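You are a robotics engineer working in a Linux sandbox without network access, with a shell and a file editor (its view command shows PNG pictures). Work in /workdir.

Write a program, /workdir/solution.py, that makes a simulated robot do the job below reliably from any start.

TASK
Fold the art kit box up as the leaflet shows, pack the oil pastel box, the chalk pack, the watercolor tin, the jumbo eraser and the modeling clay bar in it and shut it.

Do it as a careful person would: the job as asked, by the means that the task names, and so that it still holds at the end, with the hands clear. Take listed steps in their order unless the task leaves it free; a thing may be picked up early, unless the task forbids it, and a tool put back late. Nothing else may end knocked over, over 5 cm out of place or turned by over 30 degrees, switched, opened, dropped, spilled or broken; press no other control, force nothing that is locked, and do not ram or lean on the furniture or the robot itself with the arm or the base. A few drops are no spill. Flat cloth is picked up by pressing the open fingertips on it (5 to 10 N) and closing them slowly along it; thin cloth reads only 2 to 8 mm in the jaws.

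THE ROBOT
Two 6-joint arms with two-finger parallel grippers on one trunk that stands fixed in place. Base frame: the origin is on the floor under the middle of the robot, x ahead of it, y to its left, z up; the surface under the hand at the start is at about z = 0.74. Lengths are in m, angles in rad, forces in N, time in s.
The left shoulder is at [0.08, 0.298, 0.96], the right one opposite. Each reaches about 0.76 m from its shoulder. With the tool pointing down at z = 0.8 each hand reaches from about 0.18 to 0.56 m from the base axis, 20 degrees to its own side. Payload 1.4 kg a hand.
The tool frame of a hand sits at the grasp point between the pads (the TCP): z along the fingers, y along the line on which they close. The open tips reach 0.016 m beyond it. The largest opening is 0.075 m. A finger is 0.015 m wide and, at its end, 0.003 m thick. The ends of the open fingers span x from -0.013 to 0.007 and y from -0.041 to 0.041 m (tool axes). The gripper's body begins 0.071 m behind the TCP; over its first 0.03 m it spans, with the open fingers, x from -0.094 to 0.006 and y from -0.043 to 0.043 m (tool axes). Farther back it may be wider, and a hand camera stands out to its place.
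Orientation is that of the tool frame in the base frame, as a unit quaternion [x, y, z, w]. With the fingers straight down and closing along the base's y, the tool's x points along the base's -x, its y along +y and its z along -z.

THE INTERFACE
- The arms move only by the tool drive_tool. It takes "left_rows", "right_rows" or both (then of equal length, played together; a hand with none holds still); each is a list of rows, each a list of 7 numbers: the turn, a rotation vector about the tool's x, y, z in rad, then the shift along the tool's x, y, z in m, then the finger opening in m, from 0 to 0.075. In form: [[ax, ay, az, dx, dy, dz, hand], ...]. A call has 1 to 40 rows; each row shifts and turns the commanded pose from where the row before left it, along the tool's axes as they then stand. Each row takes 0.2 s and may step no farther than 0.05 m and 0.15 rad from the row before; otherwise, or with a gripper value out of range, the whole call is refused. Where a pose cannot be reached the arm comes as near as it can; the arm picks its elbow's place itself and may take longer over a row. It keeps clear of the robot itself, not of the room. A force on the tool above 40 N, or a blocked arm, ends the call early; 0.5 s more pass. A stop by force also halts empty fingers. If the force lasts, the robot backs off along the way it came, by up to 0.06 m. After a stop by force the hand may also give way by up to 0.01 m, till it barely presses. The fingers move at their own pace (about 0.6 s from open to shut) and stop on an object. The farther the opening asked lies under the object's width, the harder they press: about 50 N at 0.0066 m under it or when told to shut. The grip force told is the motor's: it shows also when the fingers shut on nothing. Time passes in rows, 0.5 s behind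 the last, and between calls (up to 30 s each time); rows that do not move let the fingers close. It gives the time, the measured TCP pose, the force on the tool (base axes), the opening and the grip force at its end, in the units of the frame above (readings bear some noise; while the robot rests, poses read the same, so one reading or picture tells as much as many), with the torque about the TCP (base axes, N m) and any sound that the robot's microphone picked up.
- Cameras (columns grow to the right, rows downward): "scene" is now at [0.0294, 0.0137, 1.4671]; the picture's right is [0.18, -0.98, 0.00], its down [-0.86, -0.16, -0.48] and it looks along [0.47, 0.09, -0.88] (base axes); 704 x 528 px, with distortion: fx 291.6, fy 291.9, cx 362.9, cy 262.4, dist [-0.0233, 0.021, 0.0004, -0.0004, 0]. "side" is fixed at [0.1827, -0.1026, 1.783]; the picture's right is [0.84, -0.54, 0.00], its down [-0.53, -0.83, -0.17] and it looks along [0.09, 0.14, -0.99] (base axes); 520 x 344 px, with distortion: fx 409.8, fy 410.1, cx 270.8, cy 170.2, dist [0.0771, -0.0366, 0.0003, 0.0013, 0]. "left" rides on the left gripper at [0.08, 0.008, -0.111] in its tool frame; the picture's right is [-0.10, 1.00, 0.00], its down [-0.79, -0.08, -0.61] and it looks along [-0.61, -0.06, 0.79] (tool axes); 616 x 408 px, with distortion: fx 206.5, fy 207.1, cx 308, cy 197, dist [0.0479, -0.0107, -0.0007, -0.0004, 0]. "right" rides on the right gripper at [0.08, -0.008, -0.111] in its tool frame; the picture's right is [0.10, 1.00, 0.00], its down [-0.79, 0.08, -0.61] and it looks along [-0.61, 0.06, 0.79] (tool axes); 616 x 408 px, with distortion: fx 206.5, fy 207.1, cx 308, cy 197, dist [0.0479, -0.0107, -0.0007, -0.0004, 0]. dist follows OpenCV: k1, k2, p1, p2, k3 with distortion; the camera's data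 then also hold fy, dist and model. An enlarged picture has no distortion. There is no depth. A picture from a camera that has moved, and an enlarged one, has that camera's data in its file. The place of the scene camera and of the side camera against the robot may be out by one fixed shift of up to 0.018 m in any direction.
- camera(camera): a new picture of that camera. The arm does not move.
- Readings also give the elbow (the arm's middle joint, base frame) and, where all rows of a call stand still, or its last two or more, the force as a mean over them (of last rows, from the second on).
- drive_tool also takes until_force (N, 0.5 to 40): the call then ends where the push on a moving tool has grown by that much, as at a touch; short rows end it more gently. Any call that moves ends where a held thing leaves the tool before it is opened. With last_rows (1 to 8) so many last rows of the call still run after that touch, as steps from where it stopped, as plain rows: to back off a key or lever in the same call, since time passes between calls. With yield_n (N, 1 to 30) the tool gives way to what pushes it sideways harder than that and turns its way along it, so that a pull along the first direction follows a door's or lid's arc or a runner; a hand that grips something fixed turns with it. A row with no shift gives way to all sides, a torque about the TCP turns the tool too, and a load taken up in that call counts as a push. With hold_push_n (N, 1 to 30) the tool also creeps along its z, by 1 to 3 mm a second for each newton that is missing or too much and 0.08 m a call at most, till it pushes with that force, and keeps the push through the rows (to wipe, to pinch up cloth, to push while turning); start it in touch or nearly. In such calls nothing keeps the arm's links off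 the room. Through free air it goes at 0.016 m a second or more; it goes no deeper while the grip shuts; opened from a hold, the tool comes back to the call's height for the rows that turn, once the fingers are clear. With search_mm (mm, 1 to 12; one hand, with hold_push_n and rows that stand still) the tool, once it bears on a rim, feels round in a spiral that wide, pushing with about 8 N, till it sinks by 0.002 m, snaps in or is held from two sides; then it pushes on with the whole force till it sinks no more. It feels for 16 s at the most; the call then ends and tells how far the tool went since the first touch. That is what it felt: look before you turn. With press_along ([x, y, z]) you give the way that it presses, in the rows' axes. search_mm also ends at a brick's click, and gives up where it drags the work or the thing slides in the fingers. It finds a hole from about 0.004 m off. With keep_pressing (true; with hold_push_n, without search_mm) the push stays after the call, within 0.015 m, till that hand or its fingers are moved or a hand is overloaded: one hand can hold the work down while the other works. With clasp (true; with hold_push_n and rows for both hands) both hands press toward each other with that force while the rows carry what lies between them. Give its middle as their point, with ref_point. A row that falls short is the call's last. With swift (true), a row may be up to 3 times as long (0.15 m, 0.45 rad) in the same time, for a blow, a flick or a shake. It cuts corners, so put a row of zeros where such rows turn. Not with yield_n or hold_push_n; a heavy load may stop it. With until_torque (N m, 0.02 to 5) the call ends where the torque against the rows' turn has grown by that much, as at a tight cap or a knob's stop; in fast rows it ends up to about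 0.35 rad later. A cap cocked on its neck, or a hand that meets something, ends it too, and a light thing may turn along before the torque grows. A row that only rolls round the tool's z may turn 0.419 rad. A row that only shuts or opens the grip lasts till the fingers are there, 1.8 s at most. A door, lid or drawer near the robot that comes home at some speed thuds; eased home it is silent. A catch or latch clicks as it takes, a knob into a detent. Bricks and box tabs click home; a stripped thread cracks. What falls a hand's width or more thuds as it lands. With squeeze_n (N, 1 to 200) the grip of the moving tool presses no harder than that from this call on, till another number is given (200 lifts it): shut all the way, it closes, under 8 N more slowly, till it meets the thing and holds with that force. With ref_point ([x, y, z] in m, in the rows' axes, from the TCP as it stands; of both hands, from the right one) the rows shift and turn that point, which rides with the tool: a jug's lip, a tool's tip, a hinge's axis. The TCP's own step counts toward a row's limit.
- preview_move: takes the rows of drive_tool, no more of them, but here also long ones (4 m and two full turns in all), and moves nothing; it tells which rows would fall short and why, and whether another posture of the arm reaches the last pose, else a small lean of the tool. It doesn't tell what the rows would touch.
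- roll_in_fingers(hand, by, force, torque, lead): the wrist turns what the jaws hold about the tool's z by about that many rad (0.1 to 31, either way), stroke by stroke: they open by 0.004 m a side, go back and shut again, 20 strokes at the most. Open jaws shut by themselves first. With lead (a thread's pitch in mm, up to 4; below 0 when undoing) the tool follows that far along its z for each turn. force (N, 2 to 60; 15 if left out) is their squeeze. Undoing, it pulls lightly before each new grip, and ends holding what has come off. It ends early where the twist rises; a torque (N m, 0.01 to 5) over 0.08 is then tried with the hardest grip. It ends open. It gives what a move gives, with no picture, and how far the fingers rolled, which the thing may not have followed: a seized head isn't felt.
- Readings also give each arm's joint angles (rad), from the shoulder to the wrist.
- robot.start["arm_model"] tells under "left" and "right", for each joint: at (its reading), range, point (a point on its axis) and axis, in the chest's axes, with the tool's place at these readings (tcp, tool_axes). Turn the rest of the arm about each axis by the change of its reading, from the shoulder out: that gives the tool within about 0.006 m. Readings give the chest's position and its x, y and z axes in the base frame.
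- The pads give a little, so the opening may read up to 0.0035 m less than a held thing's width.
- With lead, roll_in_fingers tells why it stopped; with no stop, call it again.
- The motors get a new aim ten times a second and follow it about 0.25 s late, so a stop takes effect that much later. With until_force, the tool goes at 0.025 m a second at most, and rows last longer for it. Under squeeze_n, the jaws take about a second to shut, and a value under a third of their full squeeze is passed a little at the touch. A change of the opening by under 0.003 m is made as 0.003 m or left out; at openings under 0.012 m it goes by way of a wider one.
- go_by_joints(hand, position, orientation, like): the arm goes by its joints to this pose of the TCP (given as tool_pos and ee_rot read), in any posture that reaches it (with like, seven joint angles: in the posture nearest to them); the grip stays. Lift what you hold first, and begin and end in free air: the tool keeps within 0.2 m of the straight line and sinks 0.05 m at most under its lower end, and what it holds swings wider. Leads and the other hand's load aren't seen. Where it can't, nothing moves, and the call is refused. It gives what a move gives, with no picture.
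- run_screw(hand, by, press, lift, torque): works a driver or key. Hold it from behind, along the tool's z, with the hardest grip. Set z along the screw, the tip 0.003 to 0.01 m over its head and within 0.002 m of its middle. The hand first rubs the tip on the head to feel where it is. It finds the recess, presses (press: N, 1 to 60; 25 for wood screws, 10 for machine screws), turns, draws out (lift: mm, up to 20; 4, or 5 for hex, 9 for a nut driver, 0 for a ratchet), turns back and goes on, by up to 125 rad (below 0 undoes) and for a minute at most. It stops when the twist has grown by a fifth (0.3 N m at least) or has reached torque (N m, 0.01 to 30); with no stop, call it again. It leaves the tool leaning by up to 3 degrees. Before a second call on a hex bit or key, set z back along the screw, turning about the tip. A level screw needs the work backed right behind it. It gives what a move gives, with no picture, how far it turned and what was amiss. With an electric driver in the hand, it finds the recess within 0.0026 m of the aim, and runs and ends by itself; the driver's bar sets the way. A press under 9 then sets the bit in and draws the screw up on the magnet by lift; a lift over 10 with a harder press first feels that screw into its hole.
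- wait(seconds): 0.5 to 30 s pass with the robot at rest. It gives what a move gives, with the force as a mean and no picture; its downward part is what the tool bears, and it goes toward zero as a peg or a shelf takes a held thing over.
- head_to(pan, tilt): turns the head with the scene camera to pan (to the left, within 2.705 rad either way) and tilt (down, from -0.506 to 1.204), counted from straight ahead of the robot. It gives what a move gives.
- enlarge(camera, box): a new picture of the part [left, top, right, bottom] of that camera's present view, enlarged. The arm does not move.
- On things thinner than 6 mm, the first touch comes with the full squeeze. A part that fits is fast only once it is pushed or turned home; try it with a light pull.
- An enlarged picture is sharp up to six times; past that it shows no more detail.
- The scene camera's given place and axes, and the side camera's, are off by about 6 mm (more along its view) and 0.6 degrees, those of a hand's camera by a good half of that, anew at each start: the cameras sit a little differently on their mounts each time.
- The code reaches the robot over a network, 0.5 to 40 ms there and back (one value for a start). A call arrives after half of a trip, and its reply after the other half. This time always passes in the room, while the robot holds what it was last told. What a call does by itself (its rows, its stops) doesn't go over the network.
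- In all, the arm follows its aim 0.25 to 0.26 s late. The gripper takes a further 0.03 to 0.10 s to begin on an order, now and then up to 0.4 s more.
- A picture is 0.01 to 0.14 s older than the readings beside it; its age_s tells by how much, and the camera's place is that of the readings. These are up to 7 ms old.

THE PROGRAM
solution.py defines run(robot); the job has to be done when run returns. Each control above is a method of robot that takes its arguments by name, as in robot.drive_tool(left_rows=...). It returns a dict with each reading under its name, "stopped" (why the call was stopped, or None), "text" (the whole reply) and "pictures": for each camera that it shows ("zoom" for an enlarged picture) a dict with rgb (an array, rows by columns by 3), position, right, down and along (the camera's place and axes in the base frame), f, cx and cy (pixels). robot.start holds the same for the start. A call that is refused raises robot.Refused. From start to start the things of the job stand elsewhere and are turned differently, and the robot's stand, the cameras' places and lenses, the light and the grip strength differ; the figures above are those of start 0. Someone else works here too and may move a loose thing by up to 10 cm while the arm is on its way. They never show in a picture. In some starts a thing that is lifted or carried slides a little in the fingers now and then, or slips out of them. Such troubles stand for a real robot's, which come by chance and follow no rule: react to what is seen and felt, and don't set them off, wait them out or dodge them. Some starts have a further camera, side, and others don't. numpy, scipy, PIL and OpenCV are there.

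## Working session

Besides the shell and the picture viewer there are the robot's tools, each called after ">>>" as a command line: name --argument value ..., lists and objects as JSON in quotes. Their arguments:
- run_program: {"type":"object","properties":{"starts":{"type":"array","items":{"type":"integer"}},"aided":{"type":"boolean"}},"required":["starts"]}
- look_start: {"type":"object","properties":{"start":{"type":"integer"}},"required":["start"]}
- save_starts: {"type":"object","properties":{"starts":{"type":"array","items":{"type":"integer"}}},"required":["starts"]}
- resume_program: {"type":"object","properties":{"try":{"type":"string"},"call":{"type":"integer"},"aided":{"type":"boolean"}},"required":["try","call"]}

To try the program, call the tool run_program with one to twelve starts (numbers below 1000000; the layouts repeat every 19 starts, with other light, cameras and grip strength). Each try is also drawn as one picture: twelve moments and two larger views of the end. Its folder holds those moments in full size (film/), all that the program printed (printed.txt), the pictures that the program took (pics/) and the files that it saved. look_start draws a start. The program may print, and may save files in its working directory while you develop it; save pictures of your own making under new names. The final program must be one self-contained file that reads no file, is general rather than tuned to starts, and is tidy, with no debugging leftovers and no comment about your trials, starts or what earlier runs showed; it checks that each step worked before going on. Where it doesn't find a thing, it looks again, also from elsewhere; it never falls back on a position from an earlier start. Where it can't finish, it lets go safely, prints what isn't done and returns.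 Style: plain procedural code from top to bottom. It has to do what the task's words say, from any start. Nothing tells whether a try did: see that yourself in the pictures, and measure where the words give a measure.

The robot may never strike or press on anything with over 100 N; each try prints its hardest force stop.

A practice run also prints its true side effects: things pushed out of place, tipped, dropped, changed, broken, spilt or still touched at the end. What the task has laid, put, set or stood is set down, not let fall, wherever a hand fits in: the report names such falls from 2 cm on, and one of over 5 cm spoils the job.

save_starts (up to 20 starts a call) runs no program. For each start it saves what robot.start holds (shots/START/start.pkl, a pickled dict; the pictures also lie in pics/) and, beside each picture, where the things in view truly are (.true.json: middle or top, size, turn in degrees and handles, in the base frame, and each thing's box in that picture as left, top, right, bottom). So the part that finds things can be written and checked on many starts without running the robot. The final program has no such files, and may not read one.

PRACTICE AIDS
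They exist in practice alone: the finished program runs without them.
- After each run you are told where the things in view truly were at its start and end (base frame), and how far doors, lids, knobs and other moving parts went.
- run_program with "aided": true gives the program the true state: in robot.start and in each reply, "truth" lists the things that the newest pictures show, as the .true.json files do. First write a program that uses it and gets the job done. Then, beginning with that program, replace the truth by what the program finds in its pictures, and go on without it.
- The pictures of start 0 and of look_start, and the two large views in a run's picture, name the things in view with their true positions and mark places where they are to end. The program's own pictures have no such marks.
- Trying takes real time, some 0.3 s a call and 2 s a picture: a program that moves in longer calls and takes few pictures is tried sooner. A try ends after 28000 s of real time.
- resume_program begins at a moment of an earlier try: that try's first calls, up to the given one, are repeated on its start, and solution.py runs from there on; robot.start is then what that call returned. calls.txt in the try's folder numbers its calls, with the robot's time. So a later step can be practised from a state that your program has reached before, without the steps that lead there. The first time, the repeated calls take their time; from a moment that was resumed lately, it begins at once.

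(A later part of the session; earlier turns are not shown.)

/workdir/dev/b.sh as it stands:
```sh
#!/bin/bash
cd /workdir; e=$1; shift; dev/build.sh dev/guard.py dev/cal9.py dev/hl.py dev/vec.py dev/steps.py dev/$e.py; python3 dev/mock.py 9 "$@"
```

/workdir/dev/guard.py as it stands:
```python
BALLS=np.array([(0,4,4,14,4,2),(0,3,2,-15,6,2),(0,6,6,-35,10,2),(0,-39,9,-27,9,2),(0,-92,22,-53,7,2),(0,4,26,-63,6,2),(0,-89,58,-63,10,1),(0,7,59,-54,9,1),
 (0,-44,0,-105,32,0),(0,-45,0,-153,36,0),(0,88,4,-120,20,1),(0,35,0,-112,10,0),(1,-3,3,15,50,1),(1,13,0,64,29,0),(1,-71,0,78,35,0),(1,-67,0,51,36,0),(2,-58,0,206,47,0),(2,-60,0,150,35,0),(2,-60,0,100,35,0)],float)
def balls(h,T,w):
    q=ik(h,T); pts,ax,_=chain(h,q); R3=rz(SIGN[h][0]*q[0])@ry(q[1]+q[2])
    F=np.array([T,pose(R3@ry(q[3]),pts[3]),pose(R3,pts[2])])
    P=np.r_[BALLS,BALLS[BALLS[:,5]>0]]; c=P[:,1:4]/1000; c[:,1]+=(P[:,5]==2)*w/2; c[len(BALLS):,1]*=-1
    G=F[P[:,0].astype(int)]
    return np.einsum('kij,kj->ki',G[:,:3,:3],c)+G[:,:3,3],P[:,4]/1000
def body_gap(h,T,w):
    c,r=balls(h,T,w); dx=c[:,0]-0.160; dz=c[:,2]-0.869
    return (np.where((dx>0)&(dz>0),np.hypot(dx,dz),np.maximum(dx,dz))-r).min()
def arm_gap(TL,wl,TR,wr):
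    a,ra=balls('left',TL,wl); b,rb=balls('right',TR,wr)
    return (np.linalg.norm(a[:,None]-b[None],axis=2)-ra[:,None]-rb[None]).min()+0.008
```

```bash
cd /workdir; cat src/c_move.py
```

```text
# ---------------------------------------------------------------- moving
# A stop on a hand's way is a dict: the tool's true pose T, the opening w, and the force f that
# the tool point `at` is to exert there. The soft joints are told so much beyond it as that takes.

class Trouble(Exception):
    """A step did not go as it should."""


S = {}      # what is known: the robot, its last readings and commands, the box, the calibration


def stop(point, R, w=0, force=(0, 0, 0), finger=0):
    """The fingertip at a point (box frame); finger: +1 or -1 for the pad of one finger, 0 for the middle."""
    at = TIP + finger * w / 2000 * V
    T = pose(R, np.asarray(point, float) / 1000 - R @ at)
    return dict(T=S['box'] @ T, w=w / 1000, f=S['box'][:3, :3] @ np.asarray(force, float), at=at)


def stacked(path):
    return {k: np.array([p[k] for p in path]) for k in ('T', 'w', 'f', 'at')}


def joint_error(hand, q):
    """By how much the joints truly stand beyond their readings."""
    return S['offset'][hand] + S['sag'][hand] * weight_torques(hand, q)


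def joints_told(hand, p):
    q = joints_for(hand, p['T'])
    return q - joint_error(hand, q) + push_torques(hand, q, p['at'], p['f']) * (1 / STIFFNESS + FLEX)


def read_pose(hand):
    r = S['reading']
    return pose(Rotation.from_quat(r[hand + '_ee_rot']).as_matrix(), r[hand + '_tool_pos'])


def true_pose(hand):
    """Where the tool truly is, by the readings, the calibration and the load on the joints."""
    q = joints_for(hand, read_pose(hand))
    load = (joints_for(hand, S['told'][hand]) - q - LAG * S['slip'][hand]) * STIFFNESS
    return tool_at(hand, q + joint_error(hand, q) - FLEX * load)


def in_box(points):
    return carry(np.linalg.inv(S['box']), points) * 1000


def in_room(points):
    return carry(S['box'], np.asarray(points, float) / 1000)


def fingertip(hand):
    return in_box(carry(true_pose(hand), S['aim'][hand]['at']))


def start_from_reading(hand):
    S['told'][hand] = read_pose(hand)
    S['slip'][hand] = np.zeros(6)
    w = S['aim'][hand]['w'] if hand in S['aim'] else min(S['reading'][hand + '_gripper_width'], 0.075)
    S['aim'][hand] = dict(T=true_pose(hand), w=w, f=np.zeros(3), at=TIP)


def call(name, **arguments):
    reply = getattr(S['robot'], name)(**arguments)
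    if 'left_tool_pos' in reply:
        S['reading'] = reply
    return reply


def distance(A, B):
    return np.linalg.norm(A[:3, 3] - B[:3, 3]), Rotation.from_matrix(A[:3, :3].T @ B[:3, :3]).magnitude()


def between(A, B, t):
    spin = Rotation.from_matrix(A[:3, :3].T @ B[:3, :3]).as_rotvec()
    return pose(A[:3, :3] @ Rotation.from_rotvec(t * spin).as_matrix(), A[:3, 3] + t * (B[:3, 3] - A[:3, 3]))


def blend(a, b, t):
    p = {k: a[k] + (b[k] - a[k]) * t for k in ('w', 'f', 'at')}
    p['T'] = between(a['T'], b['T'], t)
    p['T'][:3, 3] += (1 - t) * carry(a['T'], a['at']) + t * carry(b['T'], b['at']) - carry(p['T'], p['at'])
    return p


def rows_for(poses, openings, start):
    steps = np.linalg.inv(np.array([start] + poses[:-1])) @ np.array(poses)
    spins = Rotation.from_matrix(steps[:, :3, :3]).as_rotvec()
    return np.c_[spins, steps[:, :3, 3], np.clip(openings, 0, 0.075)].tolist()


def go(paths, step=30, rest=0, **options):
    """Play the hands' paths (hand -> list of stops) together, so many mm a row at most."""
    count = max(len(path) for path in paths.values())
    aim, told, slip = ({h: S[k][h] for h in paths} for k in ('aim', 'told', 'slip'))
    rows = []
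    for i in range(count):
        begin, end = dict(aim), {h: path[min(i, len(path) - 1)] for h, path in paths.items()}
        parts = max(np.ceil(max(np.array([*distance(begin[h]['T'], end[h]['T']),
                                          np.linalg.norm(begin[h]['f'] - end[h]['f'])])
                                / [step / 1000, 0.125, 3])) for h in paths)
        for t in np.arange(1, max(parts, 1) + 1) / max(parts, 1):
            before = dict(told)
            for h in paths:
                p = blend(begin[h], end[h], t)
                moved = joints_for(h, p['T']) - joints_for(h, aim[h]['T'])
                slip[h] = np.clip(slip[h] + moved / 0.002, -1, 1)
                q = joints_told(h, p) + LAG * slip[h]
                if min(margin(q), margin(joints_for(h, p['T']))) < 0.005:
                    raise Trouble(f'the {h} hand cannot reach')
                aim[h], told[h] = p, tool_at(h, q)
            splits = int(max(max(np.array(distance(before[h], told[h])) / [0.0495, 0.149]) for h in paths)) + 1
            rows += [{h: (between(before[h], told[h], k / splits), aim[h], slip[h]) for h in paths}
                     for k in range(1, splits + 1)]
    rows += rows[-1:] * rest
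    for first in range(0, len(rows), 40):
        part = rows[first:first + 40]
        arguments = {h + '_rows': rows_for([row[h][0] for row in part], [row[h][1]['w'] for row in part],
                                           S['told'][h]) for h in paths}
        answer = S['robot'].preview_move(**arguments)['text']
        if 'fall short' in answer:
            raise Trouble('no way for the arms: ' + answer[:200])
        reply = call('drive_tool', **arguments, **options)
        for h in paths:
            S['told'][h], S['aim'][h], S['slip'][h] = part[-1][h]
        if reply['stopped']:
            for h in HANDS:
                start_from_reading(h)
            raise Trouble('stopped: ' + reply['stopped'])


def move(hand, *path, **options):
    go({hand: path}, **options)


def raised(p, mm, w=None):
    """The same stop, higher and with no push."""
    return dict(p, T=pose(np.eye(3), mm / 1000 * Z) @ p['T'], f=np.zeros(3), w=p['w'] if w is None else w / 1000)


def parked(hand, w=0):
    s = 1 if hand == 'left' else -1
    R = axes(swing(10, -Z, heading(s * 35)), -heading(s * 35))
    return dict(T=pose(R, [0.28, s * 0.46, 0.90]), w=w / 1000, f=np.zeros(3), at=TIP)


def aloft(hand, p, height):
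    """The stop raised to this height at least, as near to that as the joints allow."""
    p = raised(p, 1000 * max(height - carry(p['T'], TIP)[2], 0))
    q = np.clip(joints_for(hand, p['T']), LOW + [0.1, 0.1, 0.5, 0.1, 0.1, 0.05], HIGH - [0.1, 0.1, 0.1, 0.1, 0.1, 0.05])
    return dict(p, T=tool_at(hand, q))


def flight(hand, start, goal, height, count):
    """Up to a safe height, across by the joints, and down to the goal."""
    up, over = aloft(hand, start, height), aloft(hand, goal, height)
    q = np.linspace(joints_for(hand, up['T']), joints_for(hand, over['T']), count + 1)[1:]
    return [up] + [aloft(hand, dict(over, T=T), height) for T in tool_at(hand, q)] + [goal]


def least_gap(starts, paths):
    """Least room between the arms while they play these paths together."""
    count, c = max(len(path) for path in paths.values()), {}
    for h in HANDS:
        path = [starts[h]] + paths.get(h, [])
        p = stacked(path + path[-1:] * (count + 1 - len(path)))
        q = joints_told(h, p)
        c[h] = balls(h, np.linspace(q[:-1], q[1:], 4)[1:], np.maximum(p['w'][:-1], p['w'][1:]))
    apart = np.linalg.norm(c['left'][..., None, :] - c['right'][..., None, :, :], axis=-1)
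    return (apart - RADII - RADII[:, None]).min() + 0.008


def travel(goals, height=0.84):
    """Take hands (hand -> stop) through free air: together if there is room, else one after the other."""
    orders = [[goals]]
    for h in HANDS:
        mine, others = ({k: goals.get(k, S['aim'][k])} for k in (h, OTHER[h]))
        orders += [[mine, others], [{h: parked(h)}, others, mine]]
    rated = []
    for order in orders[:1] if len(goals) == 1 else orders:
        now, legs, gap = dict(S['aim']), [], 1
        for leg in order:
            turns = max(np.abs(joints_for(h, now[h]['T']) - joints_for(h, leg[h]['T'])).max() for h in leg)
            legs.append({h: flight(h, now[h], leg[h], height, int(turns / 0.1) + 1) for h in leg})
            gap = min(gap, least_gap(now, legs[-1]))
            now.update(leg)
        rated.append((min(gap, 0.02) - 0.001 * len(legs), legs))
    for paths in max(rated, key=lambda way: way[0])[1]:
        go(paths, step=45)


# ---------------------------------------------------------------- choosing postures

def box_cloud(*states, leave=('floor',)):
    """The panels that stand off the table, in each of these sets of crease angles, for distance queries."""
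    points = [carry(frame, PANEL_POINTS[name]) for angles in states
              for name, frame in panel_frames(angles).items() if name not in leave]
    points = np.concatenate(points)
    return cKDTree(in_room(np.r_[points[points[:, 2] > 8], [[0, 0, 2000]]]))


def room_along(hand, path):
    """Least joint margin and gap to the stand on a path, and the arm's balls as it is and as it is told."""
    p = stacked(path)
    q = np.array([joints_for(hand, p['T']), joints_told(hand, p)])
    c = balls(hand, q, p['w'])
    return margin(q).min(), trunk_gap(c).min(), c


def holds(hand, spots, force, cloud):
    """Ways to press the shut fingers on one of these spots (u, v, z, cost), the best first."""
    tilts = [-Z] + [swing(t, -Z, heading(a)) for t in (8, 16, 24, 32, 40) for a in range(0, 360, 30)]
    R = np.array([axes(z, heading(a)) for z in tilts for a in range(0, 360, 20)])
    R, spot = np.tile(R, (len(spots), 1, 1)), np.repeat(np.array(spots, float), len(R), 0)
    p = dict(T=S['box'] @ pose(R, spot[:, :3] / 1000 - R @ TIP), f=S['box'][:3, :3] @ force, at=TIP)
    q = np.array([joints_for(hand, p['T']), joints_told(hand, p)])
    room = margin(q).min(0)
    beyond = np.linalg.norm(np.diff(tool_at(hand, q)[..., :3, 3], axis=0)[0], axis=1)
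    cost = spot[:, 3] + 10 * beyond + 5 * np.maximum(0.25 - room, 0)
    good = np.flatnonzero((room > 0.1) & (beyond < 0.1))
    good = good[np.argsort(cost[good])]
    c = balls(hand, q[:, good], 0)
    over_table = (c[0, :, :, 2] - RADII)[:, BALLS[:, 3] != 14].min(1) - S['box'][2, 3]
    off_box = (cloud.query(c[0], distance_upper_bound=0.1)[0] - RADII).min(1)
    free = (trunk_gap(c).min(0) > 0.02) & (over_table > 0.015) & (off_box > 0.012)
    return dict(R=R[good[free]], spot=spot[good[free], :3], cost=cost[good[free]], balls=c[:, free])


def choose(ways, spots, force, cloud):
    """Of these ways (cost, hand, path, tag) the best one, with a hold of the other hand that keeps clear."""
    rated = []
    for cost, hand, path, tag in ways:
        room, gap, c = room_along(hand, path)
        if room > 0.03 and gap > 0.008:
            rated.append((cost + 10 * max(0.15 - room, 0) + 100 * max(0.02 - gap, 0), hand, c, tag))
    best, options = (np.inf,), {}
    for cost, hand, c, tag in sorted(rated, key=lambda way: way[0])[:40]:
        if hand not in options:
            options[hand] = holds(OTHER[hand], spots, force, cloud)
        hold = options[hand]
        for first in range(0, min(len(hold['cost']), 3000), 300):
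            part = slice(first, first + 300)
            if cost + hold['cost'][first] > best[0]:
                break
            gap = np.minimum(arm_gap(hold['balls'][0, part], c[0]), arm_gap(hold['balls'][1, part], c[1]))
            total = cost + hold['cost'][part] + 100 * np.maximum(0.022 - gap, 0) + 1e3 * (gap < 0.01)
            k = total.argmin()
            if total[k] < best[0]:
                best = (total[k], hand, tag, hold['spot'][first + k], hold['R'][first + k], gap[k])
    if best[0] > 1e3:
        raise Trouble('no posture found')
    return best
```

```bash
cd /workdir; cat src/e_fold.py src/z_dev.py src/x1.py src/x2.py src/b.sh dev/o.sh
```

```text
# ---------------------------------------------------------------- folding

def pad(point, out, along, lean, slant, yaw=0, w=75, force=(0, 0, 0)):
    """The pad of the finger on the side `out` at a point. The tool's x lies about along `along`;
    the wrist leans by `lean` toward `out` and by `slant` toward `along`."""
    out, along = swing(yaw, out, along), swing(yaw, along, -out)
    down = swing(slant, -Z, -along)
    R = axes(swing(lean, down, -out), swing(slant, along, -Z))
    return stop(point, R, w, force, np.sign(R[:, 1] @ out))


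def press_on(hand, spot, R, force):
    """Set the shut fingers gently on a spot and lean on it."""
    spot = spot + S['floor'][hand] * Z
    move(hand, *[stop(spot + z * Z, R) for z in (9, 6.5, 4, 1.5, -1)], stop(spot, R, force=force))
    return lambda f: stop(spot, R, force=f)


def side_stops(hand, out, along, v, slant, now):
    """The way of a finger that catches the edge of a side wall, which stands at `now` degrees, and folds it on."""
    edge = 52.6
    height = edge * np.sin(np.radians(now))
    depth = min(height, 18)

    def at(angle, force=(0, 0, 0), off=0, up=0, w=75):
        radius = edge - depth * (angle > 90)
        point = (SIDE_U + off) * out + v * V + radius * swing(angle, out) - depth * (angle <= 90) * Z
        return pad(point + (up + S['floor'][hand]) * Z, out, along, 6, slant, 12 * np.sign(slant), w, force)

    def pushing(angle, radial, tangential, w=75):
        return at(angle, tangential * swing(angle + 90, out) - radial * swing(angle, out), w=w)

    down = 2 * Z * (height <= depth)
    stops = dict(near=[at(now, off=9, up=12)], land=[at(now, off=9, up=-1.5)])
    if now < 5:
        stops['push'] = [at(now, -down, off=3, up=-1), at(now, -down - 11 * out, up=-1)]
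        stops['fold'] = [pushing(a, 12, min(1 + a / 3.3, 6.5)) for a in range(6, 43, 6)]
        stops['leave'] = [pushing(30, 5, 2), at(22), at(20, off=10)]
    else:
        stops['push'] = [at(now, -down, off=3, up=-1), at(now, -down / 2 - 5 * out, up=-1)]
        stops['fold'] = [pushing(a, np.clip(5 / np.tan(np.radians(a)), 1.5, 8), min(1 + (a - now) / 4, 5.3),
                                 np.interp(a, [75, 120], [75, 30])) for a in np.r_[now + 8:124:12, 135]]
        stops['leave'] = [pushing(105, 0, 2, 35), at(70, w=45), at(65, off=15, up=5, w=45)]
    return stops


def plan_side(side):
    out, now = U if side == 'far' else -U, S['angles'][side]
    force = 4.5 * out - 18 * Z if now < 5 else 3 * out - 14 * Z
    ways = []
    for hand in HANDS:
        for along in (V, -V):
            for v in (-35, 0, 35):
                for slant in (8, 15) if now < 5 else (8, 16, 24, -8, -16):
                    stops = side_stops(hand, out, along, v, slant, now)
                    path = stops['land'] + stops['push'][1:] + stops['fold'][::-2] + stops['leave'][:1]
                    ways.append((abs(slant - 8) / 25 + (slant < 0) / 2 + abs(v) / 100, hand, path, stops))
    spots = [(*(u * out + v * V + CARD * Z), (30 - u) / 200 + abs(v) / 100)
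             for u in ((-20, 5, 30) if now < 5 else (-70, -45, -20)) for v in (-30, 0, 30)]
    return (*choose(ways, spots, force, box_cloud(S['angles'])), force)


def stroke_side(side):
    """One stroke at a side wall, while the other hand holds the floor down."""
    cost, hand, stops, spot, R, gap, force = plan_side(side)
    print('plan', side, round(cost, 2), hand, ints(in_box(carry(stops['land'][0]['T'], TIP))), (S['box'][:3, :3].T @ stops['land'][0]['T'][:3, [0, 2]]).T.round(2).tolist(), spot, R[:, [0, 2]].T.round(2).tolist(), round(gap, 3))
    holder = OTHER[hand]
    travel({hand: stops['near'][0], holder: stop(spot + 12 * Z, R)})
    hold = press_on(holder, spot, R, force * Z)
    move(hand, *stops['land'], step=3)
    go({hand: stops['push'], holder: [hold(force * Z), hold(force)]}); st('push')
    move(hand, *stops['fold']); st('fold')
    go({hand: stops['leave'], holder: [hold(force * [0.5, 0.5, 1]), hold(0 * Z), raised(hold(0 * Z), 10)]}); st('off')


def fold_side(side):
    for attempt in range(3):
        stroke_side(side)
        travel({h: parked(h) for h in HANDS}); true_look()
        if S['angles'][side] > 60:
            break


def slide_box(goal):
    """Press the open fingertips on the floor of the box and slide it to this pose."""
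    shift = goal @ np.linalg.inv(S['box'])
    cloud, best = box_cloud(S['angles']), (np.inf,)
    for hand in HANDS:
        for u, v in ((0, 0), (-45, 0), (0, -35), (0, 35), (-45, -35), (-45, 35)):
            for roll in range(0, 360, 30):
                for slant in (0, 15, 30, -15, -30):
                    R = axes(swing(slant, -Z, -heading(roll)), heading(roll))
                    first = stop([u, v, CARD], R, 75, -8 * Z)
                    room, gap, c = room_along(hand, [first, dict(first, T=shift @ first['T'])])
                    off_box = (cloud.query(c[0, 0], distance_upper_bound=0.1)[0] - RADII).min()
                    cost = abs(slant) / 30 + np.hypot(u, v) / 100 + 5 * max(0.35 - room, 0)
                    if room > 0.08 and gap > 0.015 and off_box > 0.012 and cost < best[0]:
                        best = (cost, hand, np.array([u, v, CARD + S['floor'][hand]]), R)
    if len(best) == 1:
        raise Trouble('the box is out of reach')
    cost, hand, spot, R = best
    print('plan slide', best[:3], R[:, [0, 2]].T.round(2).tolist())
    travel({hand: stop(spot + 12 * Z, R, 75), OTHER[hand]: parked(OTHER[hand])})
    first = stop(spot, R, 75, -8 * Z)
    move(hand, *[stop(spot + z * Z, R, 75) for z in (9, 6.5, 4, 1.5, -1)], first)
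    last = dict(first, T=shift @ first['T'])
    way = carry(last['T'], TIP) - carry(first['T'], TIP)
    pull = first['f'] + 2.8 * way / max(np.linalg.norm(way), 0.01)
    move(hand, dict(first, f=pull), dict(last, f=pull), last, step=10); st('slid')
    move(hand, raised(last, 0), raised(last, 15))

# ================================================================ DEV ONLY
import pickle, time
np.set_printoptions(precision=3, suppress=True, linewidth=200)
LOG = []; _out = []
def print(*a):
    _out.append(' '.join(str(x) for x in a)); open('out.txt', 'w').write('\n'.join(_out) + '\n')
NAMES = {'left side': 'far', 'right side': 'near', 'left front ear': 'far front', 'right front ear': 'near front', 'left back ear': 'far back',
         'right back ear': 'near back', 'front wall': 'front', 'wall top': 'top', 'inner wall': 'inner', 'back wall': 'back', 'lid': 'lid',
         'left lid wing': 'far wing', 'right lid wing': 'near wing', 'lid flap': 'flap'}
TRUTH = {}; TRUE = {n: 0 for n in NAMES.values()}
def note(name, r, kw):
    for t in r.get('truth') or []:
        n = t['name'].replace('art kit box ', ''); TRUTH[n] = t
        if n in NAMES and not S.get('mock'): TRUE[NAMES[n]] = t['now']
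    LOG.append(dict(name=name, kw=kw, told={h: T.copy() for h, T in S.get('told', {}).items()}, r={k: v for k, v in r.items() if k != 'pictures'}))
    odd = [l for l in r.get('text', '').split('\n') if any(w in l for w in ('sound', 'click', 'thud', 'heard', 'out of reach', 'left the tool'))]
    if odd and name != 'start': print('   !', len(LOG) - 1, [l[:150] for l in odd])
_call = call
def call(name, **kw):
    r = _call(name, **kw); note(name, r, kw); return r
def true_box():
    if 'mockbox' in S: return S['mockbox']
    t = TRUTH['art kit box']; a = [np.radians(t['yaw'] - 180)]
    T = {t['name'].replace('art kit box ', ''): t for t in LOG[-1]['r'].get('truth') or []}
    if 'right side' in T: a.append(np.arctan2(-T['right side']['axis'][0], T['right side']['axis'][1]))
    if 'front wall' in T: a.append(np.arctan2(T['front wall']['axis'][1], T['front wall']['axis'][0]))
    return pose(turn(2, np.angle(np.exp(1j * np.array(a)).sum())), [*t['centre'][:2], 0.74])
def true_look(cam='side'):
    call('camera', camera=cam); S['box'] = true_box(); S['angles'] = dict(TRUE)
def felt(h):
    q = joints_for(h, read_pose(h)); tau = STIFFNESS * (joints_for(h, S['told'][h]) - q - LAG * S['slip'][h])
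    pts, ax, T = chain(h, q); J = np.cross(ax, carry(T, S['aim'][h]['at']) - pts); W = 1 / (STIFFNESS * LAG)
    return S['box'][:3, :3].T @ np.linalg.lstsq(J * W[:, None], tau * W, rcond=None)[0]
def ints(a): return '[' + ' '.join(f'{x:.0f}' for x in a) + ']'
def st(tag, hands=HANDS):
    r = S['reading']; s = f"{len(LOG)-1} {tag}"
    for h in hands:
        d = S['aim'][h]; c = in_box(carry(d['T'], d['at']))
        if np.abs(c[:2]).max() < 380 and c[2] < 180 or len(hands) == 1:
            s += f" |{h[0]} {ints(fingertip(h))} e{ints(fingertip(h) - c)} F{ints(felt(h))} w{r[h + '_gripper_width'] * 1000:.0f}"
    T = {t['name'].replace('art kit box ', ''): t for t in LOG[-1]['r'].get('truth') or []}; b = T.get('art kit box')
    if b: s += f" |box {ints(in_box(b['centre']))} {b['yaw'] - 180:.0f} {b['tilt']}"
    seen = S.setdefault('seen', {}); ch = {NAMES[n]: t['now'] for n, t in T.items() if n in NAMES and abs(t['now'] - seen.get(NAMES[n], 0)) > 0.9}; seen.update(ch)
    print(s, ' '.join(f"{n.replace(' ', '_')}={a:.0f}" for n, a in ch.items()))
def bp():
    P = true_box(); return f"box {P[0,3]:.3f} {P[1,3]:.3f} {np.degrees(np.arctan2(P[1,0], P[0,0])):.0f} " + ' '.join(f"{n.replace(' ', '_')}={a:.0f}" for n, a in TRUE.items() if abs(a) > 0.9)
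def resync(h):
    start_from_reading(h); C = S['told'][h]
    call('go_by_joints', hand=h, position=C[:3, 3].tolist(), orientation=Rotation.from_matrix(C[:3, :3]).as_quat().tolist(), like=np.insert(joints_for(h, C), 2, 0).tolist())
def dev_begin(robot):
    S.update(robot=robot, reading=robot.start, told={}, aim={}, slip={}); note('start', robot.start, {})
    S['offset'] = {'right': np.radians([0.84, -1.54, 0.95, -2.16, 1.28, 0.8]), 'left': np.radians([-0.6, -1.26, 0.94, -1.12, -0.98, 0.21])}
    S['sag'] = {'right': np.radians([0, 0.11, 0.13, 0.47, 0, 0]), 'left': np.radians([0, 0.09, 0.08, 0.59, 0, 0])}
    S['floor'] = {'left': 0, 'right': -3.5}
    for h in HANDS: start_from_reading(h)
    if robot.start['time'] > 1:
        for h in HANDS: resync(h)
    else: call('head_to', pan=-0.2, tilt=1.15)
    true_look()
def project(p, P):
    d = np.asarray(P, float) - p['position']; z = d @ p['along']; x = d @ p['right'] / z; y = d @ p['down'] / z
    return np.stack([p['cx'] + p['f'] * x, p['cy'] + p.get('fy', p['f']) * y], -1)
def zoom(cam, P=(0, 0, 20), half=0.2):
    p = S.get(cam) if cam == 'side' or cam == 'scene' else None
    p = S[cam] = p or call('camera', camera=cam)['pictures'][cam]; P = in_room(P); u, v = project(p, P)
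    w = half * p['f'] / ((P - p['position']) @ p['along']); H, W = p['rgb'].shape[:2]; h = w * H / W
    u = np.clip(u, w, W - w); v = np.clip(v, h, H - h)
    return call('enlarge', camera=cam, box=[int(u - w), int(v - h), int(u + w), int(v + h)])
def run(robot):
    if type(robot).__name__ == 'Mock': MOCK(robot)
    dev_begin(robot)
    try: main()
    except Trouble as e: print('TROUBLE', len(LOG) - 1, e)
    print(bp()); pickle.dump(LOG, open('log.pkl', 'wb'))
def MOCK(robot):
    global stroke_side
    S['mock'] = True
    real = stroke_side
    def stroke_side(side):
        real(side); TRUE[side] = 14 if TRUE[side] < 5 else 68
    global slide_box
    real2 = slide_box
    def slide_box(goal):
        real2(goal); S['mockbox'] = goal
def main():
    travel({h: parked(h) for h in HANDS}); true_look()
    fold_side('far')
    fold_side('near')
    zoom('side')
def main():
    TRUE['far'] = 71; S['angles'] = dict(TRUE)
    slide_box(pose(turn(2, np.radians(-18)), [0.425, -0.15, 0.74]))
    travel({h: parked(h) for h in HANDS}); true_look(); print(bp())
    fold_side('near')
    zoom('side')
#!/bin/bash
cd /workdir; e=$1; shift; cat src/a_arm.py src/b_box.py src/c_move.py src/e_fold.py src/z_dev.py src/$e.py > solution.py; python3 -m py_compile solution.py && python3 dev/mock.py 9 "$@"
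#!/bin/bash
cd /workdir; d=$(ls -dt runs/*|head -1); echo $d; cut -c1-${1:-230} $d/out.txt
```

View /workdir/start0/pics/000_scene.png

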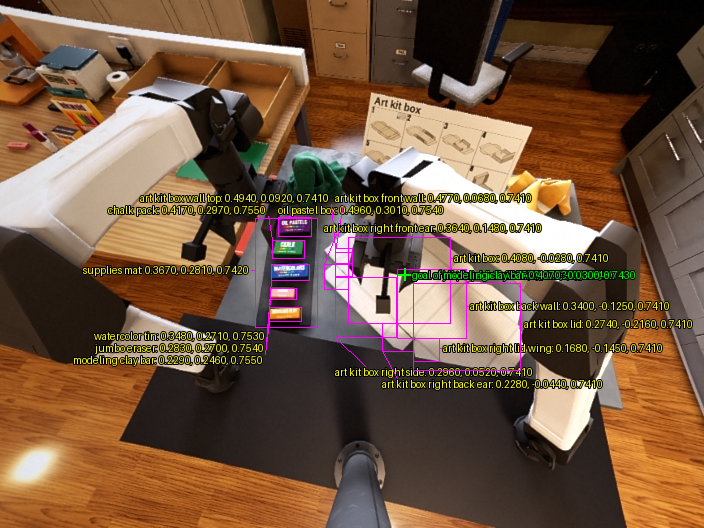

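```bash
cd /workdir; ls runs | tail -8; ls runs/041_start9 runs/037_start9; cat runs/041_start9/out.txt | cut -c1-230; cat dev/mock.py; cat shots/9/pics/000_scene.true.json | head -c 5000
```

```text
034_start9
035_start9
036_start9
037_start9
038_start9
039_start9
040_start9
041_start9
runs/037_start9:
calls.txt
film
film.png
log.pkl
out.txt
pics
printed.txt
solution.py

runs/041_start9:
calls.txt
film
film.png
log.pkl
out.txt
pics
printed.txt
solution.py
plan slide (np.float64(0.0), 'right', array([ 0. ,  0. , -0.5])) [[-0.5, 0.87, -0.0], [0.0, -0.0, -1.0]]
6 slid |r [29 -16 1] e[-5 7 2] F[0 -1 -8] w75 |box [23 -11 1] -11 0 far=70 far_back=-1 far_front=-1
box 0.415 -0.138 -11 far=70 far_front=-1 far_back=-1
plan near 1.22 left [-136 28 2] [[0.21, 0.97, -0.14], [0.07, -0.16, -0.98]] [-30. -30.   3.] [[-0.79, -0.6, -0.08], [-0.26, 0.46, -0.85]] 0.023
13 push |l [-165 38 3] e[-1 3 4] F[11 -0 -3] w75 |r [-32 -31 3] e[-2 -1 4] F[-5 0 -18] w0 |box [-0 0 1] -11 0 
14 fold |l [-60 28 44] e[90 -7 9] F[0 0 3] w75 |r [-25 -31 3] e[5 -1 4] F[-5 1 -18] w0 |box [8 -1 1] -14 0 
15 off |l [-171 37 12] e[-0 2 -6] F[-0 -0 1] w75 |r [-34 -32 6] e[-4 -2 -3] F[1 -0 1] w0 |box [8 -1 2] -14 0 
plan near 1.25 left [-136 28 2] [[0.21, 0.97, -0.14], [0.07, -0.16, -0.98]] [-30.   0.   3.] [[-0.91, -0.41, 0.09], [-0.32, 0.56, -0.77]] 0.02
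21 push |l [-166 38 2] e[-2 3 3] F[12 -1 -4] w75 |r [-29 -0 5] e[1 -0 5] F[-5 0 -18] w0 |box [-1 1 1] -14 0 
22 fold |l [-53 26 48] e[97 -9 13] F[-0 1 3] w75 |r [-24 -0 4] e[6 -0 5] F[-6 1 -19] w0 |box [7 -0 1] -16 0 
23 off |l [-171 39 13] e[-0 4 -5] F[-0 -0 2] w75 |r [-35 -2 6] e[-5 -2 -4] F[0 -1 1] w0 |box [6 1 1] -16 0 
plan near 1.06 left [-136 28 2] [[0.21, 0.97, -0.14], [0.07, -0.16, -0.98]] [-30.   0.   3.] [[-0.91, -0.41, 0.09], [-0.32, 0.56, -0.77]] 0.022
29 push |l [-166 39 2] e[-2 4 3] F[11 -0 -2] w75 |r [-33 -1 4] e[-3 -1 5] F[-5 0 -18] w0 |box [-0 1 1] -16 0 
30 fold |l [-54 29 47] e[97 -6 12] F[-0 0 4] w75 |r [-26 0 4] e[4 0 5] F[-5 0 -18] w0 |box [8 0 1] -18 0 
31 off |l [-169 38 12] e[1 3 -6] F[-0 -0 1] w75 |r [-34 -1 6] e[-4 -1 -3] F[0 -0 -0] w0 |box [7 1 2] -18 0 
box 0.436 -0.143 -18 far=70 far_front=-1 far_back=-1
"""dry run: perfect tracking, reports joint-limit trouble"""
import sys, pickle, runpy, os, json, glob; sys.path.insert(0,'/workdir/dev')
from kin import *
exec(open('/workdir/dev/guard.py').read())
class Refused(Exception): pass
class Mock:
    Refused=Refused
    def __init__(s,start):
        s.start=start; s.r={k:v for k,v in start.items() if k!='pictures'}; s.T={h:read(start,h) for h in SIGN}; s.n=0; s.t=0
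    def reply(s,**k):
        s.n+=1; r=dict(s.r); r['time']=round(s.t,1); r['text']=''; r['stopped']=None; r['pictures']={}
        for h in SIGN:
            r[h+'_tool_pos']=list(s.T[h][:3,3]); r[h+'_ee_rot']=list(Rot.from_matrix(s.T[h][:3,:3]).as_quat()); q=ik(h,s.T[h])
            if q is not None: r[h+'_joint angles']=list(np.insert(q,2,0))
        r.update(k)
        if hasattr(s,'G'): s.G(r)
        return r
    def drive_tool(s,left_rows=None,right_rows=None,**k):
        bad={}
        for i in range(len(left_rows or right_rows)):
            for h,rows in (('left',left_rows),('right',right_rows)):
                if not rows: continue
                a=rows[i]; s.T[h]=s.T[h]@pose(Rot.from_rotvec(a[:3]).as_matrix(),a[3:6]); s.r[h+'_gripper_width']=a[6]
                if margin(h,s.T[h])<0.005: bad[h+' LIMIT']=(ik(h,s.T[h]),s.T[h][:3,3])
                elif body_gap(h,s.T[h],a[6])<0.006: bad[h+' BODY']=min(bad.get(h+' BODY',1),round(body_gap(h,s.T[h],a[6]),3))
            if all(ik(h,s.T[h]) is not None for h in SIGN):
                g=arm_gap(s.T['left'],s.r['left_gripper_width'],s.T['right'],s.r['right_gripper_width'])
                if g<0.008: bad['ARMS']=min(bad.get('ARMS',1),round(g,3))
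        if bad: sys.stdout.write(f'call {s.n+1} {bad}\n')
        s.t+=0.2*len(left_rows or right_rows)+0.5
        return s.reply()
    def go_by_joints(s,hand,position,orientation,**k):
        s.T[hand]=pose(Rot.from_quat(orientation).as_matrix(),position); return s.reply()
    def camera(s,camera): return s.reply(pictures={camera:s.start['pictures'][camera]})
    def enlarge(s,camera,box): return s.reply(pictures={'zoom':s.start['pictures'][camera]})
    def preview_move(s,**k): return {'text':''}
    def head_to(s,**k): return s.reply()
    def wait(s,**k): return s.reply()
if __name__=='__main__':
    st=pickle.load(open(f'/workdir/shots/{sys.argv[1]}/start.pkl','rb'))
    st['truth']=[t for f in glob.glob(f'/workdir/shots/*/pics/*.true.json')+glob.glob(f'/workdir/shots/{sys.argv[1]}/pics/*.true.json') for t in json.load(open(f))['things']]
    if len(sys.argv)>3:
        log=pickle.load(open(sys.argv[2]+'/log.pkl','rb')); st.update([e for e in log[:int(sys.argv[3])+1] if 'left_tool_pos' in e['r']][-1]['r'])
    os.makedirs('/tmp/mock',exist_ok=True); os.chdir('/tmp/mock'); m=Mock(st)
    runpy.run_path('/workdir/solution.py')['run'](m); print('mock ok',m.n,'calls',round(m.t),'s'); os.system('grep -E \'plan|TROUBLE\' out.txt | head -20')
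{"time_s": 0.0, "things": [{"name": "art kit box", "centre": [0.394, -0.123, 0.741], "size": [0.223, 0.183, 0.003], "yaw": 172.0, "tilt": 0, "foot_top_z": [0.74, 0.743], "box": [364, 205, 449, 295]}, {"name": "oil pastel box", "centre": [0.494, 0.243, 0.754], "size": [0.09, 0.05, 0.018], "yaw": -76.0, "tilt": 0, "foot_top_z": [0.745, 0.763], "box": [231, 194, 274, 224]}, {"name": "art kit box inside", "top": [0.394, -0.125, 0.743], "size": [0.196, 0.146], "yaw": 172.0}, {"name": "chalk pack", "centre": [0.416, 0.239, 0.755], "size": [0.085, 0.044, 0.021], "yaw": -80.0, "tilt": 0, "foot_top_z": [0.745, 0.766], "box": [230, 224, 271, 251]}, {"name": "watercolor tin", "centre": [0.347, 0.213, 0.753], "size": [0.1, 0.04, 0.017], "yaw": -76.0, "tilt": 0, "foot_top_z": [0.745, 0.762], "box": [235, 251, 283, 279]}, {"name": "jumbo eraser", "centre": [0.281, 0.212, 0.754], "size": [0.062, 0.026, 0.018], "yaw": -80.0, "tilt": 0, "foot_top_z": [0.745, 0.763], "box": [241, 284, 272, 302]}, {"name": "modeling clay bar", "centre": [0.227, 0.188, 0.755], "size": [0.075, 0.028, 0.02], "yaw": -76.0, "tilt": 0, "foot_top_z": [0.745, 0.765], "box": [245, 305, 285, 328]}, {"name": "art kit box right side", "centre": [0.257, -0.105, 0.741], "moves": "turns", "axis": [0.13, 0.99, 0.0], "pivot": [0.284, -0.108, 0.741], "now": 0.0, "shut_open": [90.0, 0.0], "box": [362, 286, 447, 319]}, {"name": "art kit box right front ear", "centre": [0.273, 0.012, 0.741], "handles": [[0.28, 0.034, 0.741]], "moves": "turns", "axis": [0.99, -0.13, 0.0], "pivot": [0.268, -0.017, 0.741], "now": -0.0, "shut_open": [90.0, 0.0], "box": [336, 285, 365, 309]}, {"name": "art kit box front wall", "centre": [0.41, -0.006, 0.741], "moves": "turns", "axis": [0.99, -0.13, 0.0], "pivot": [0.406, -0.032, 0.741], "now": -0.0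, "shut_open": [90.0, 0.0], "box": [339, 212, 370, 287]}, {"name": "art kit box wall top", "centre": [0.414, 0.024, 0.741], "moves": "turns", "axis": [0.99, -0.13, 0.0], "pivot": [0.413, 0.02, 0.741], "now": -0.0, "shut_open": [90.0, 0.0], "box": [336, 248, 345, 283]}, {"name": "supplies mat", "centre": [0.366, 0.223, 0.742], "size": [0.14, 0.34, 0.005], "yaw": -78.0, "tilt": 0, "foot_top_z": [0.74, 0.745], "box": [222, 193, 299, 337]}, {"name": "art kit box right back ear", "centre": [0.242, -0.221, 0.741], "handles": [[0.243, -0.244, 0.741]], "moves": "turns", "axis": [-0.99, 0.13, 0.0], "pivot": [0.245, -0.192, 0.741], "now": 0.0, "shut_open": [90.0, 0.0], "box": [446, 296, 475, 320]}, {"name": "art kit box inner wall", "centre": [0.418, 0.053, 0.741], "handles": [[0.42, 0.071, 0.741]], "moves": "turns", "axis": [0.99, -0.13, 0.0], "pivot": [0.414, 0.027, 0.741], "now": -0.0, "shut_open": [90.0, 0.0], "box": [314, 199, 342, 282]}, {"name": "art kit box back wall", "centre": [0.378, -0.24, 0.741], "moves": "turns", "axis": [-0.99, 0.13, 0.0], "pivot": [0.382, -0.214, 0.741], "now": -0.0, "shut_open": [90.0, 0.0], "box": [448, 208, 473, 298]}, {"name": "art kit box left front ear", "centre": [0.546, -0.025, 0.741], "handles": [[0.539, -0.001, 0.741]], "moves": "turns", "axis": [0.99, -0.13, 0.0], "pivot": [0.543, -0.054, 0.741], "now": -0.0, "shut_open": [90.0, 0.0]}]}
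```

```bash
cd /workdir; for r in 034 035 037; do echo == $r; cut -c1-200 runs/${r}_start9/out.txt | head -40; done; grep -n "def side_stops" -A32 runs/035_start9/solution.py
```

```text
== 034
plan far 1.54 right [135 7 -1] [[-0.2, -0.94, -0.28], [-0.05, 0.29, -0.96]] [-20.   0.   3.] [[-0.15, 0.99, -0.06], [0.41, 0.0, -0.91]] 0.032
11 push |l [-20 -3 7] e[-0 -3 4] F[4 0 -20] w0 |r [165 2 -1] e[1 2 4] F[-10 -0 -2] w75 |box [-0 0 1] -8 0 
12 lift |l [-28 -3 7] e[-8 -3 4] F[5 0 -21] w0 |r [153 -2 21] e[2 -2 -11] F[-13 -0 1] w75 |box [-8 -0 1] -9 0 far=25
13 off |l [-27 -4 7] e[-7 -4 4] F[2 1 -21] w0 |r [172 -0 3] e[0 -0 1] F[-1 -0 1] w74 |box [-8 -0 1] -9 0 far=7
14 fold |l [-28 -4 8] e[-8 -4 5] F[2 1 -21] w0 |r [123 -2 42] e[36 -2 19] F[-7 2 -6] w21 |box [-8 -0 1] -9 0 far=68
16 end |l [-25 2 10] e[-5 2 -3] F[1 -0 -2] w0 |r [156 -0 42] e[-0 -0 1] F[0 0 -0] w44 |box [-8 -0 1] -9 0 far=32
box 0.386 -0.122 -9 far=32
plan near 1.63 left [-135 47 2] [[-0.21, 0.97, 0.14], [0.07, 0.16, -0.98]] [20.  0.  3.] [[-0.59, -0.77, -0.23], [-0.26, 0.46, -0.85]] 0.033
25 push |l [-165 40 4] e[-1 0 5] F[10 -0 -4] w75 |r [20 1 4] e[-0 1 5] F[-3 -0 -18] w0 |box [0 -0 1] -9 0 
26 lift |l [-153 48 25] e[-3 8 -11] F[12 -1 1] w75 |r [25 2 4] e[5 2 4] F[-4 0 -18] w0 |box [7 2 1] -10 0 near=23
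27 off |l [-174 40 4] e[-2 0 -1] F[0 -0 0] w75 |r [25 2 4] e[5 2 5] F[-0 0 -18] w0 |box [7 2 1] -10 0 near=7
28 fold |l [-128 55 20] e[-41 15 -6] F[10 -2 0] w21 |r [44 4 4] e[24 4 5] F[-2 1 -19] w0 |box [29 4 1] -15 0 near=20
30 end |l [-163 39 40] e[-7 -1 -5] F[1 0 1] w46 |r [18 -1 9] e[-2 -1 -1] F[0 0 -0] w0 |box [26 4 2] -15 0 near=9
box 0.412 -0.122 -15 near=9 far=31
== 035
plan far 1.54 right [135 7 -1] [[-0.2, -0.94, -0.28], [-0.05, 0.29, -0.96]] [-20.   0.   3.] [[-0.15, 0.99, -0.06], [0.41, 0.0, -0.91]] 0.032
11 push |l [-21 -3 7] e[-1 -3 4] F[5 0 -19] w0 |r [165 3 -1] e[1 3 3] F[-11 -0 -2] w75 |box [-0 0 1] -8 0 
12 lift |l [-21 -3 7] e[-1 -3 4] F[5 0 -19] w0 |r [159 3 24] e[2 3 1] F[-12 -0 1] w75 |box [-0 0 1] -8 0 far=28
13 lift |l [-20 -3 7] e[-0 -3 4] F[4 0 -20] w0 |r [82 -8 25] e[-54 -8 -18] F[-1 0 3] w74 |box [-0 0 1] -8 0 far=15
14 off |l [-21 -4 7] e[-1 -4 4] F[1 0 -20] w0 |r [172 -0 5] e[1 -0 0] F[-0 -0 1] w74 |box [-0 0 1] -8 0 
15 fold |l [-21 -4 7] e[-1 -4 4] F[1 0 -20] w0 |r [142 -2 28] e[10 -2 3] F[-6 0 -1] w60 |box [-0 0 1] -8 0 far=54
16 fold |l [-21 -4 7] e[-1 -4 4] F[1 0 -20] w0 |r [95 -1 29] e[8 -1 6] F[-5 1 -4] w20 |box [-0 0 1] -8 0 far=120
18 end |l [-23 1 9] e[-3 1 -4] F[1 -0 -1] w0 |r [157 -1 44] e[0 -1 2] F[1 0 -2] w46 |box [-0 0 1] -8 0 far=59
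box 0.394 -0.123 -8 far=59
plan near 1.67 left [-135 47 2] [[-0.21, 0.97, 0.14], [0.07, 0.16, -0.98]] [20.  0.  3.] [[-0.13, 0.98, 0.17], [-0.24, 0.14, -0.96]] 0.022
28 push |l [-165 42 3] e[-1 2 4] F[11 -0 -4] w75 |r [18 -0 3] e[-2 -0 3] F[-5 -0 -17] w0 |box [-0 0 1] -8 0 
29 lift |l [-158 47 22] e[-2 7 -4] F[12 -1 3] w75 |r [21 1 3] e[1 1 3] F[-5 -0 -17] w0 |box [3 1 1] -9 0 near=20
30 lift |l [-95 36 49] e[41 -4 3] F[0 -0 -0] w75 |r [22 1 3] e[2 1 4] F[-4 -0 -18] w0 |box [4 2 1] -9 0 near=12
31 off |l [-174 41 8] e[-2 1 -0] F[0 -0 1] w75 |r [24 2 4] e[4 2 4] F[-0 0 -18] w0 |box [4 2 1] -9 0 
32 fold |l [-145 44 29] e[-14 4 1] F[7 -0 0] w61 |r [25 2 4] e[5 2 4] F[-1 0 -18] w0 |box [5 2 1] -9 0 near=40
33 fold |l [-130 49 36] e[-43 9 10] F[10 -0 -6] w21 |r [33 3 3] e[13 3 4] F[-1 0 -18] w0 |box [14 3 1] -11 0 near=51
35 end |l [-161 38 41] e[-5 -2 -4] F[1 0 1] w45 |r [18 -0 6] e[-2 -0 -4] F[0 -0 1] w0 |box [13 4 1] -11 0 near=22
box 0.407 -0.121 -11 near=22 far=59
== 037
plan far 1.38 right [136 7 -1] [[-0.2, -0.94, -0.28], [-0.05, 0.29, -0.96]] [5. 0. 3.] [[0.13, 0.99, 0.08], [0.53, 0.0, -0.85]] 0.023
9 push |l [5 -4 8] e[0 -4 5] F[5 0 -19] w0 |r [165 1 -1] e[1 1 4] F[-11 -0 -2] w75 |box [-0 0 1] -8 0 
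10 fold |l [5 -4 8] e[0 -4 5] F[5 0 -19] w0 |r [154 0 33] e[4 0 1] F[-14 -0 -2] w75 |box [-0 0 1] -8 0 far=39
11 off |l [2 1 8] e[-3 1 -5] F[1 -0 -1] w0 |r [168 1 13] e[-2 1 -1] F[0 -0 1] w74 |box [-0 0 1] -8 0 far=16
plan far 1.23 right [135 -28 -1] [[-0.21, -0.97, -0.14], [-0.07, 0.16, -0.98]] [-20.   0.   3.] [[0.15, 0.99, 0.06], [0.41, 0.0, -0.91]] 0.027
19 push |l [-19 -1 7] e[1 -1 4] F[3 -0 -15] w0 |r [161 -33 -3] e[-1 2 2] F[-5 -0 0] w75 |box [-0 0 1] -8 0 
20 fold |l [-19 -2 7] e[1 -2 4] F[3 -0 -15] w0 |r [83 -34 28] e[0 1 3] F[-3 -0 -5] w29 |box [-0 0 1] -8 0 far=136 far_back=-3 far_front=-3
21 off |l [-23 5 9] e[-3 5 -4] F[0 -0 -1] w0 |r [147 -36 37] e[-2 -1 1] F[0 -0 0] w46 |box [-0 0 1] -8 0 far=71 far_back=-1 far_front=-1
plan near 2.29 left [-136 29 2] [[0.19, 0.89, -0.41], [0.02, -0.42, -0.91]] [-30.   0.   3.] [[-0.13, 0.99, 0.08], [-0.53, 0.0, -0.85]] 0.024
29 push |l [-165 40 3] e[-1 5 4] F[11 -1 -5] w75 |r [-33 -1 3] e[-3 -1 4] F[-4 -0 -17] w0 |box [-0 0 1] -8 0 
30 fold |l [-52 32 49] e[98 -3 14] F[1 -0 1] w75 |r [-29 -0 3] e[1 -0 4] F[-5 0 -18] w0 |box [6 -0 1] -10 0 
31 off |l [-169 39 14] e[2 4 -4] F[-0 -0 1] w75 |r [-34 -0 7] e[-4 -0 -3] F[1 -1 1] w0 |box [5 -0 1] -10 0 
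plan near 1.9 left [-134 29 2] [[0.19, 0.89, -0.41], [0.02, -0.42, -0.91]] [45.  0.  3.] [[-0.55, -0.81, -0.19], [-0.2, 0.35, -0.91]] 0.03
38 push |l [-165 38 4] e[-2 3 5] F[6 -2 -5] w75 |r [43 2 3] e[-2 2 3] F[-3 -0 -13] w0 |box [0 -0 1] -10 0 
39 fold |l [-68 43 17] e[15 8 -11] F[-0 0 0] w29 |r [47 3 3] e[2 3 4] F[-3 -0 -13] w0 |box [5 4 1] -12 0 
40 off |l [-146 36 39] e[2 1 -1] F[-0 -0 0] w46 |r [39 0 7] e[-6 0 -2] F[1 -0 2] w0 |box [4 4 1] -12 0 
box 0.404 -0.121 -12 far=68 near=68
502:def side_stops(hand, out, along, v, slant):
503-    """The ways of the finger that folds a side wall: to its edge, up with it, under it, and over."""
504-    def at(d, z):
505-        return (SIDE_U + d) * out + v * V + (z + S['floor'][hand]) * Z
506-
507-    def low(point, force=(0, 0, 0)):
508-        return pad(point, out, along, 6, slant, 12 * np.sign(slant), force=force)
509-
510-    def lifted(angle, inward, up):
511-        return low(at(0, 0) + edge * swing(angle, out), up * Z - inward * out)
512-
513-    def under(d, z, force=(0, 0, 0), w=75):
514-        return pad(at(d, z), out, along, 4, slant, w=w, force=force)
515-
516-    edge = 52.6
517-    return dict(
518-        near=[low(at(edge + 8, 12))],
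519-        land=[low(at(edge + 8, -1.5))],
520-        push=[low(at(edge + 3, -1), -2 * Z), low(at(edge, -1), -2 * Z - 11 * out)],
521-        lift=[lifted(*a) for a in ((6, 12, 1.2), (12, 12, 2.3), (18, 12, 3), (24, 12, 2), (30, 12, 1), (38, 10.5, 0),
522-                                   (46, 9, 0), (54, 7.5, 0), (62, 6, 0))],
523-        ease=[lifted(50, 3, 0), lifted(35, 0, 0), low(at(edge + 8, 22)), under(edge + 8, 14), under(edge + 8, 8)],
524-        fold=[under(edge - 6, 8, -2 * out), under(edge - 6, 9, -5 * out), under(38, 22, -5.5 * out + Z),
525-              under(20, 28, -5 * out, 60), under(0, 28, -5 * out, 30), under(-24, 26, -4.5 * out - 2.5 * Z, 20)],
526-        leave=[under(-10, 30, -2 * out, 20), under(12, 32, w=45), under(45, 45, w=45)])
527-
528-
529-def plan_side(side):
530-    out = U if side == 'far' else -U
531-    ways = []
532-    for hand in HANDS:
533-        for along in (V, -V):
534-            for v in (-40, 0, 40):
```

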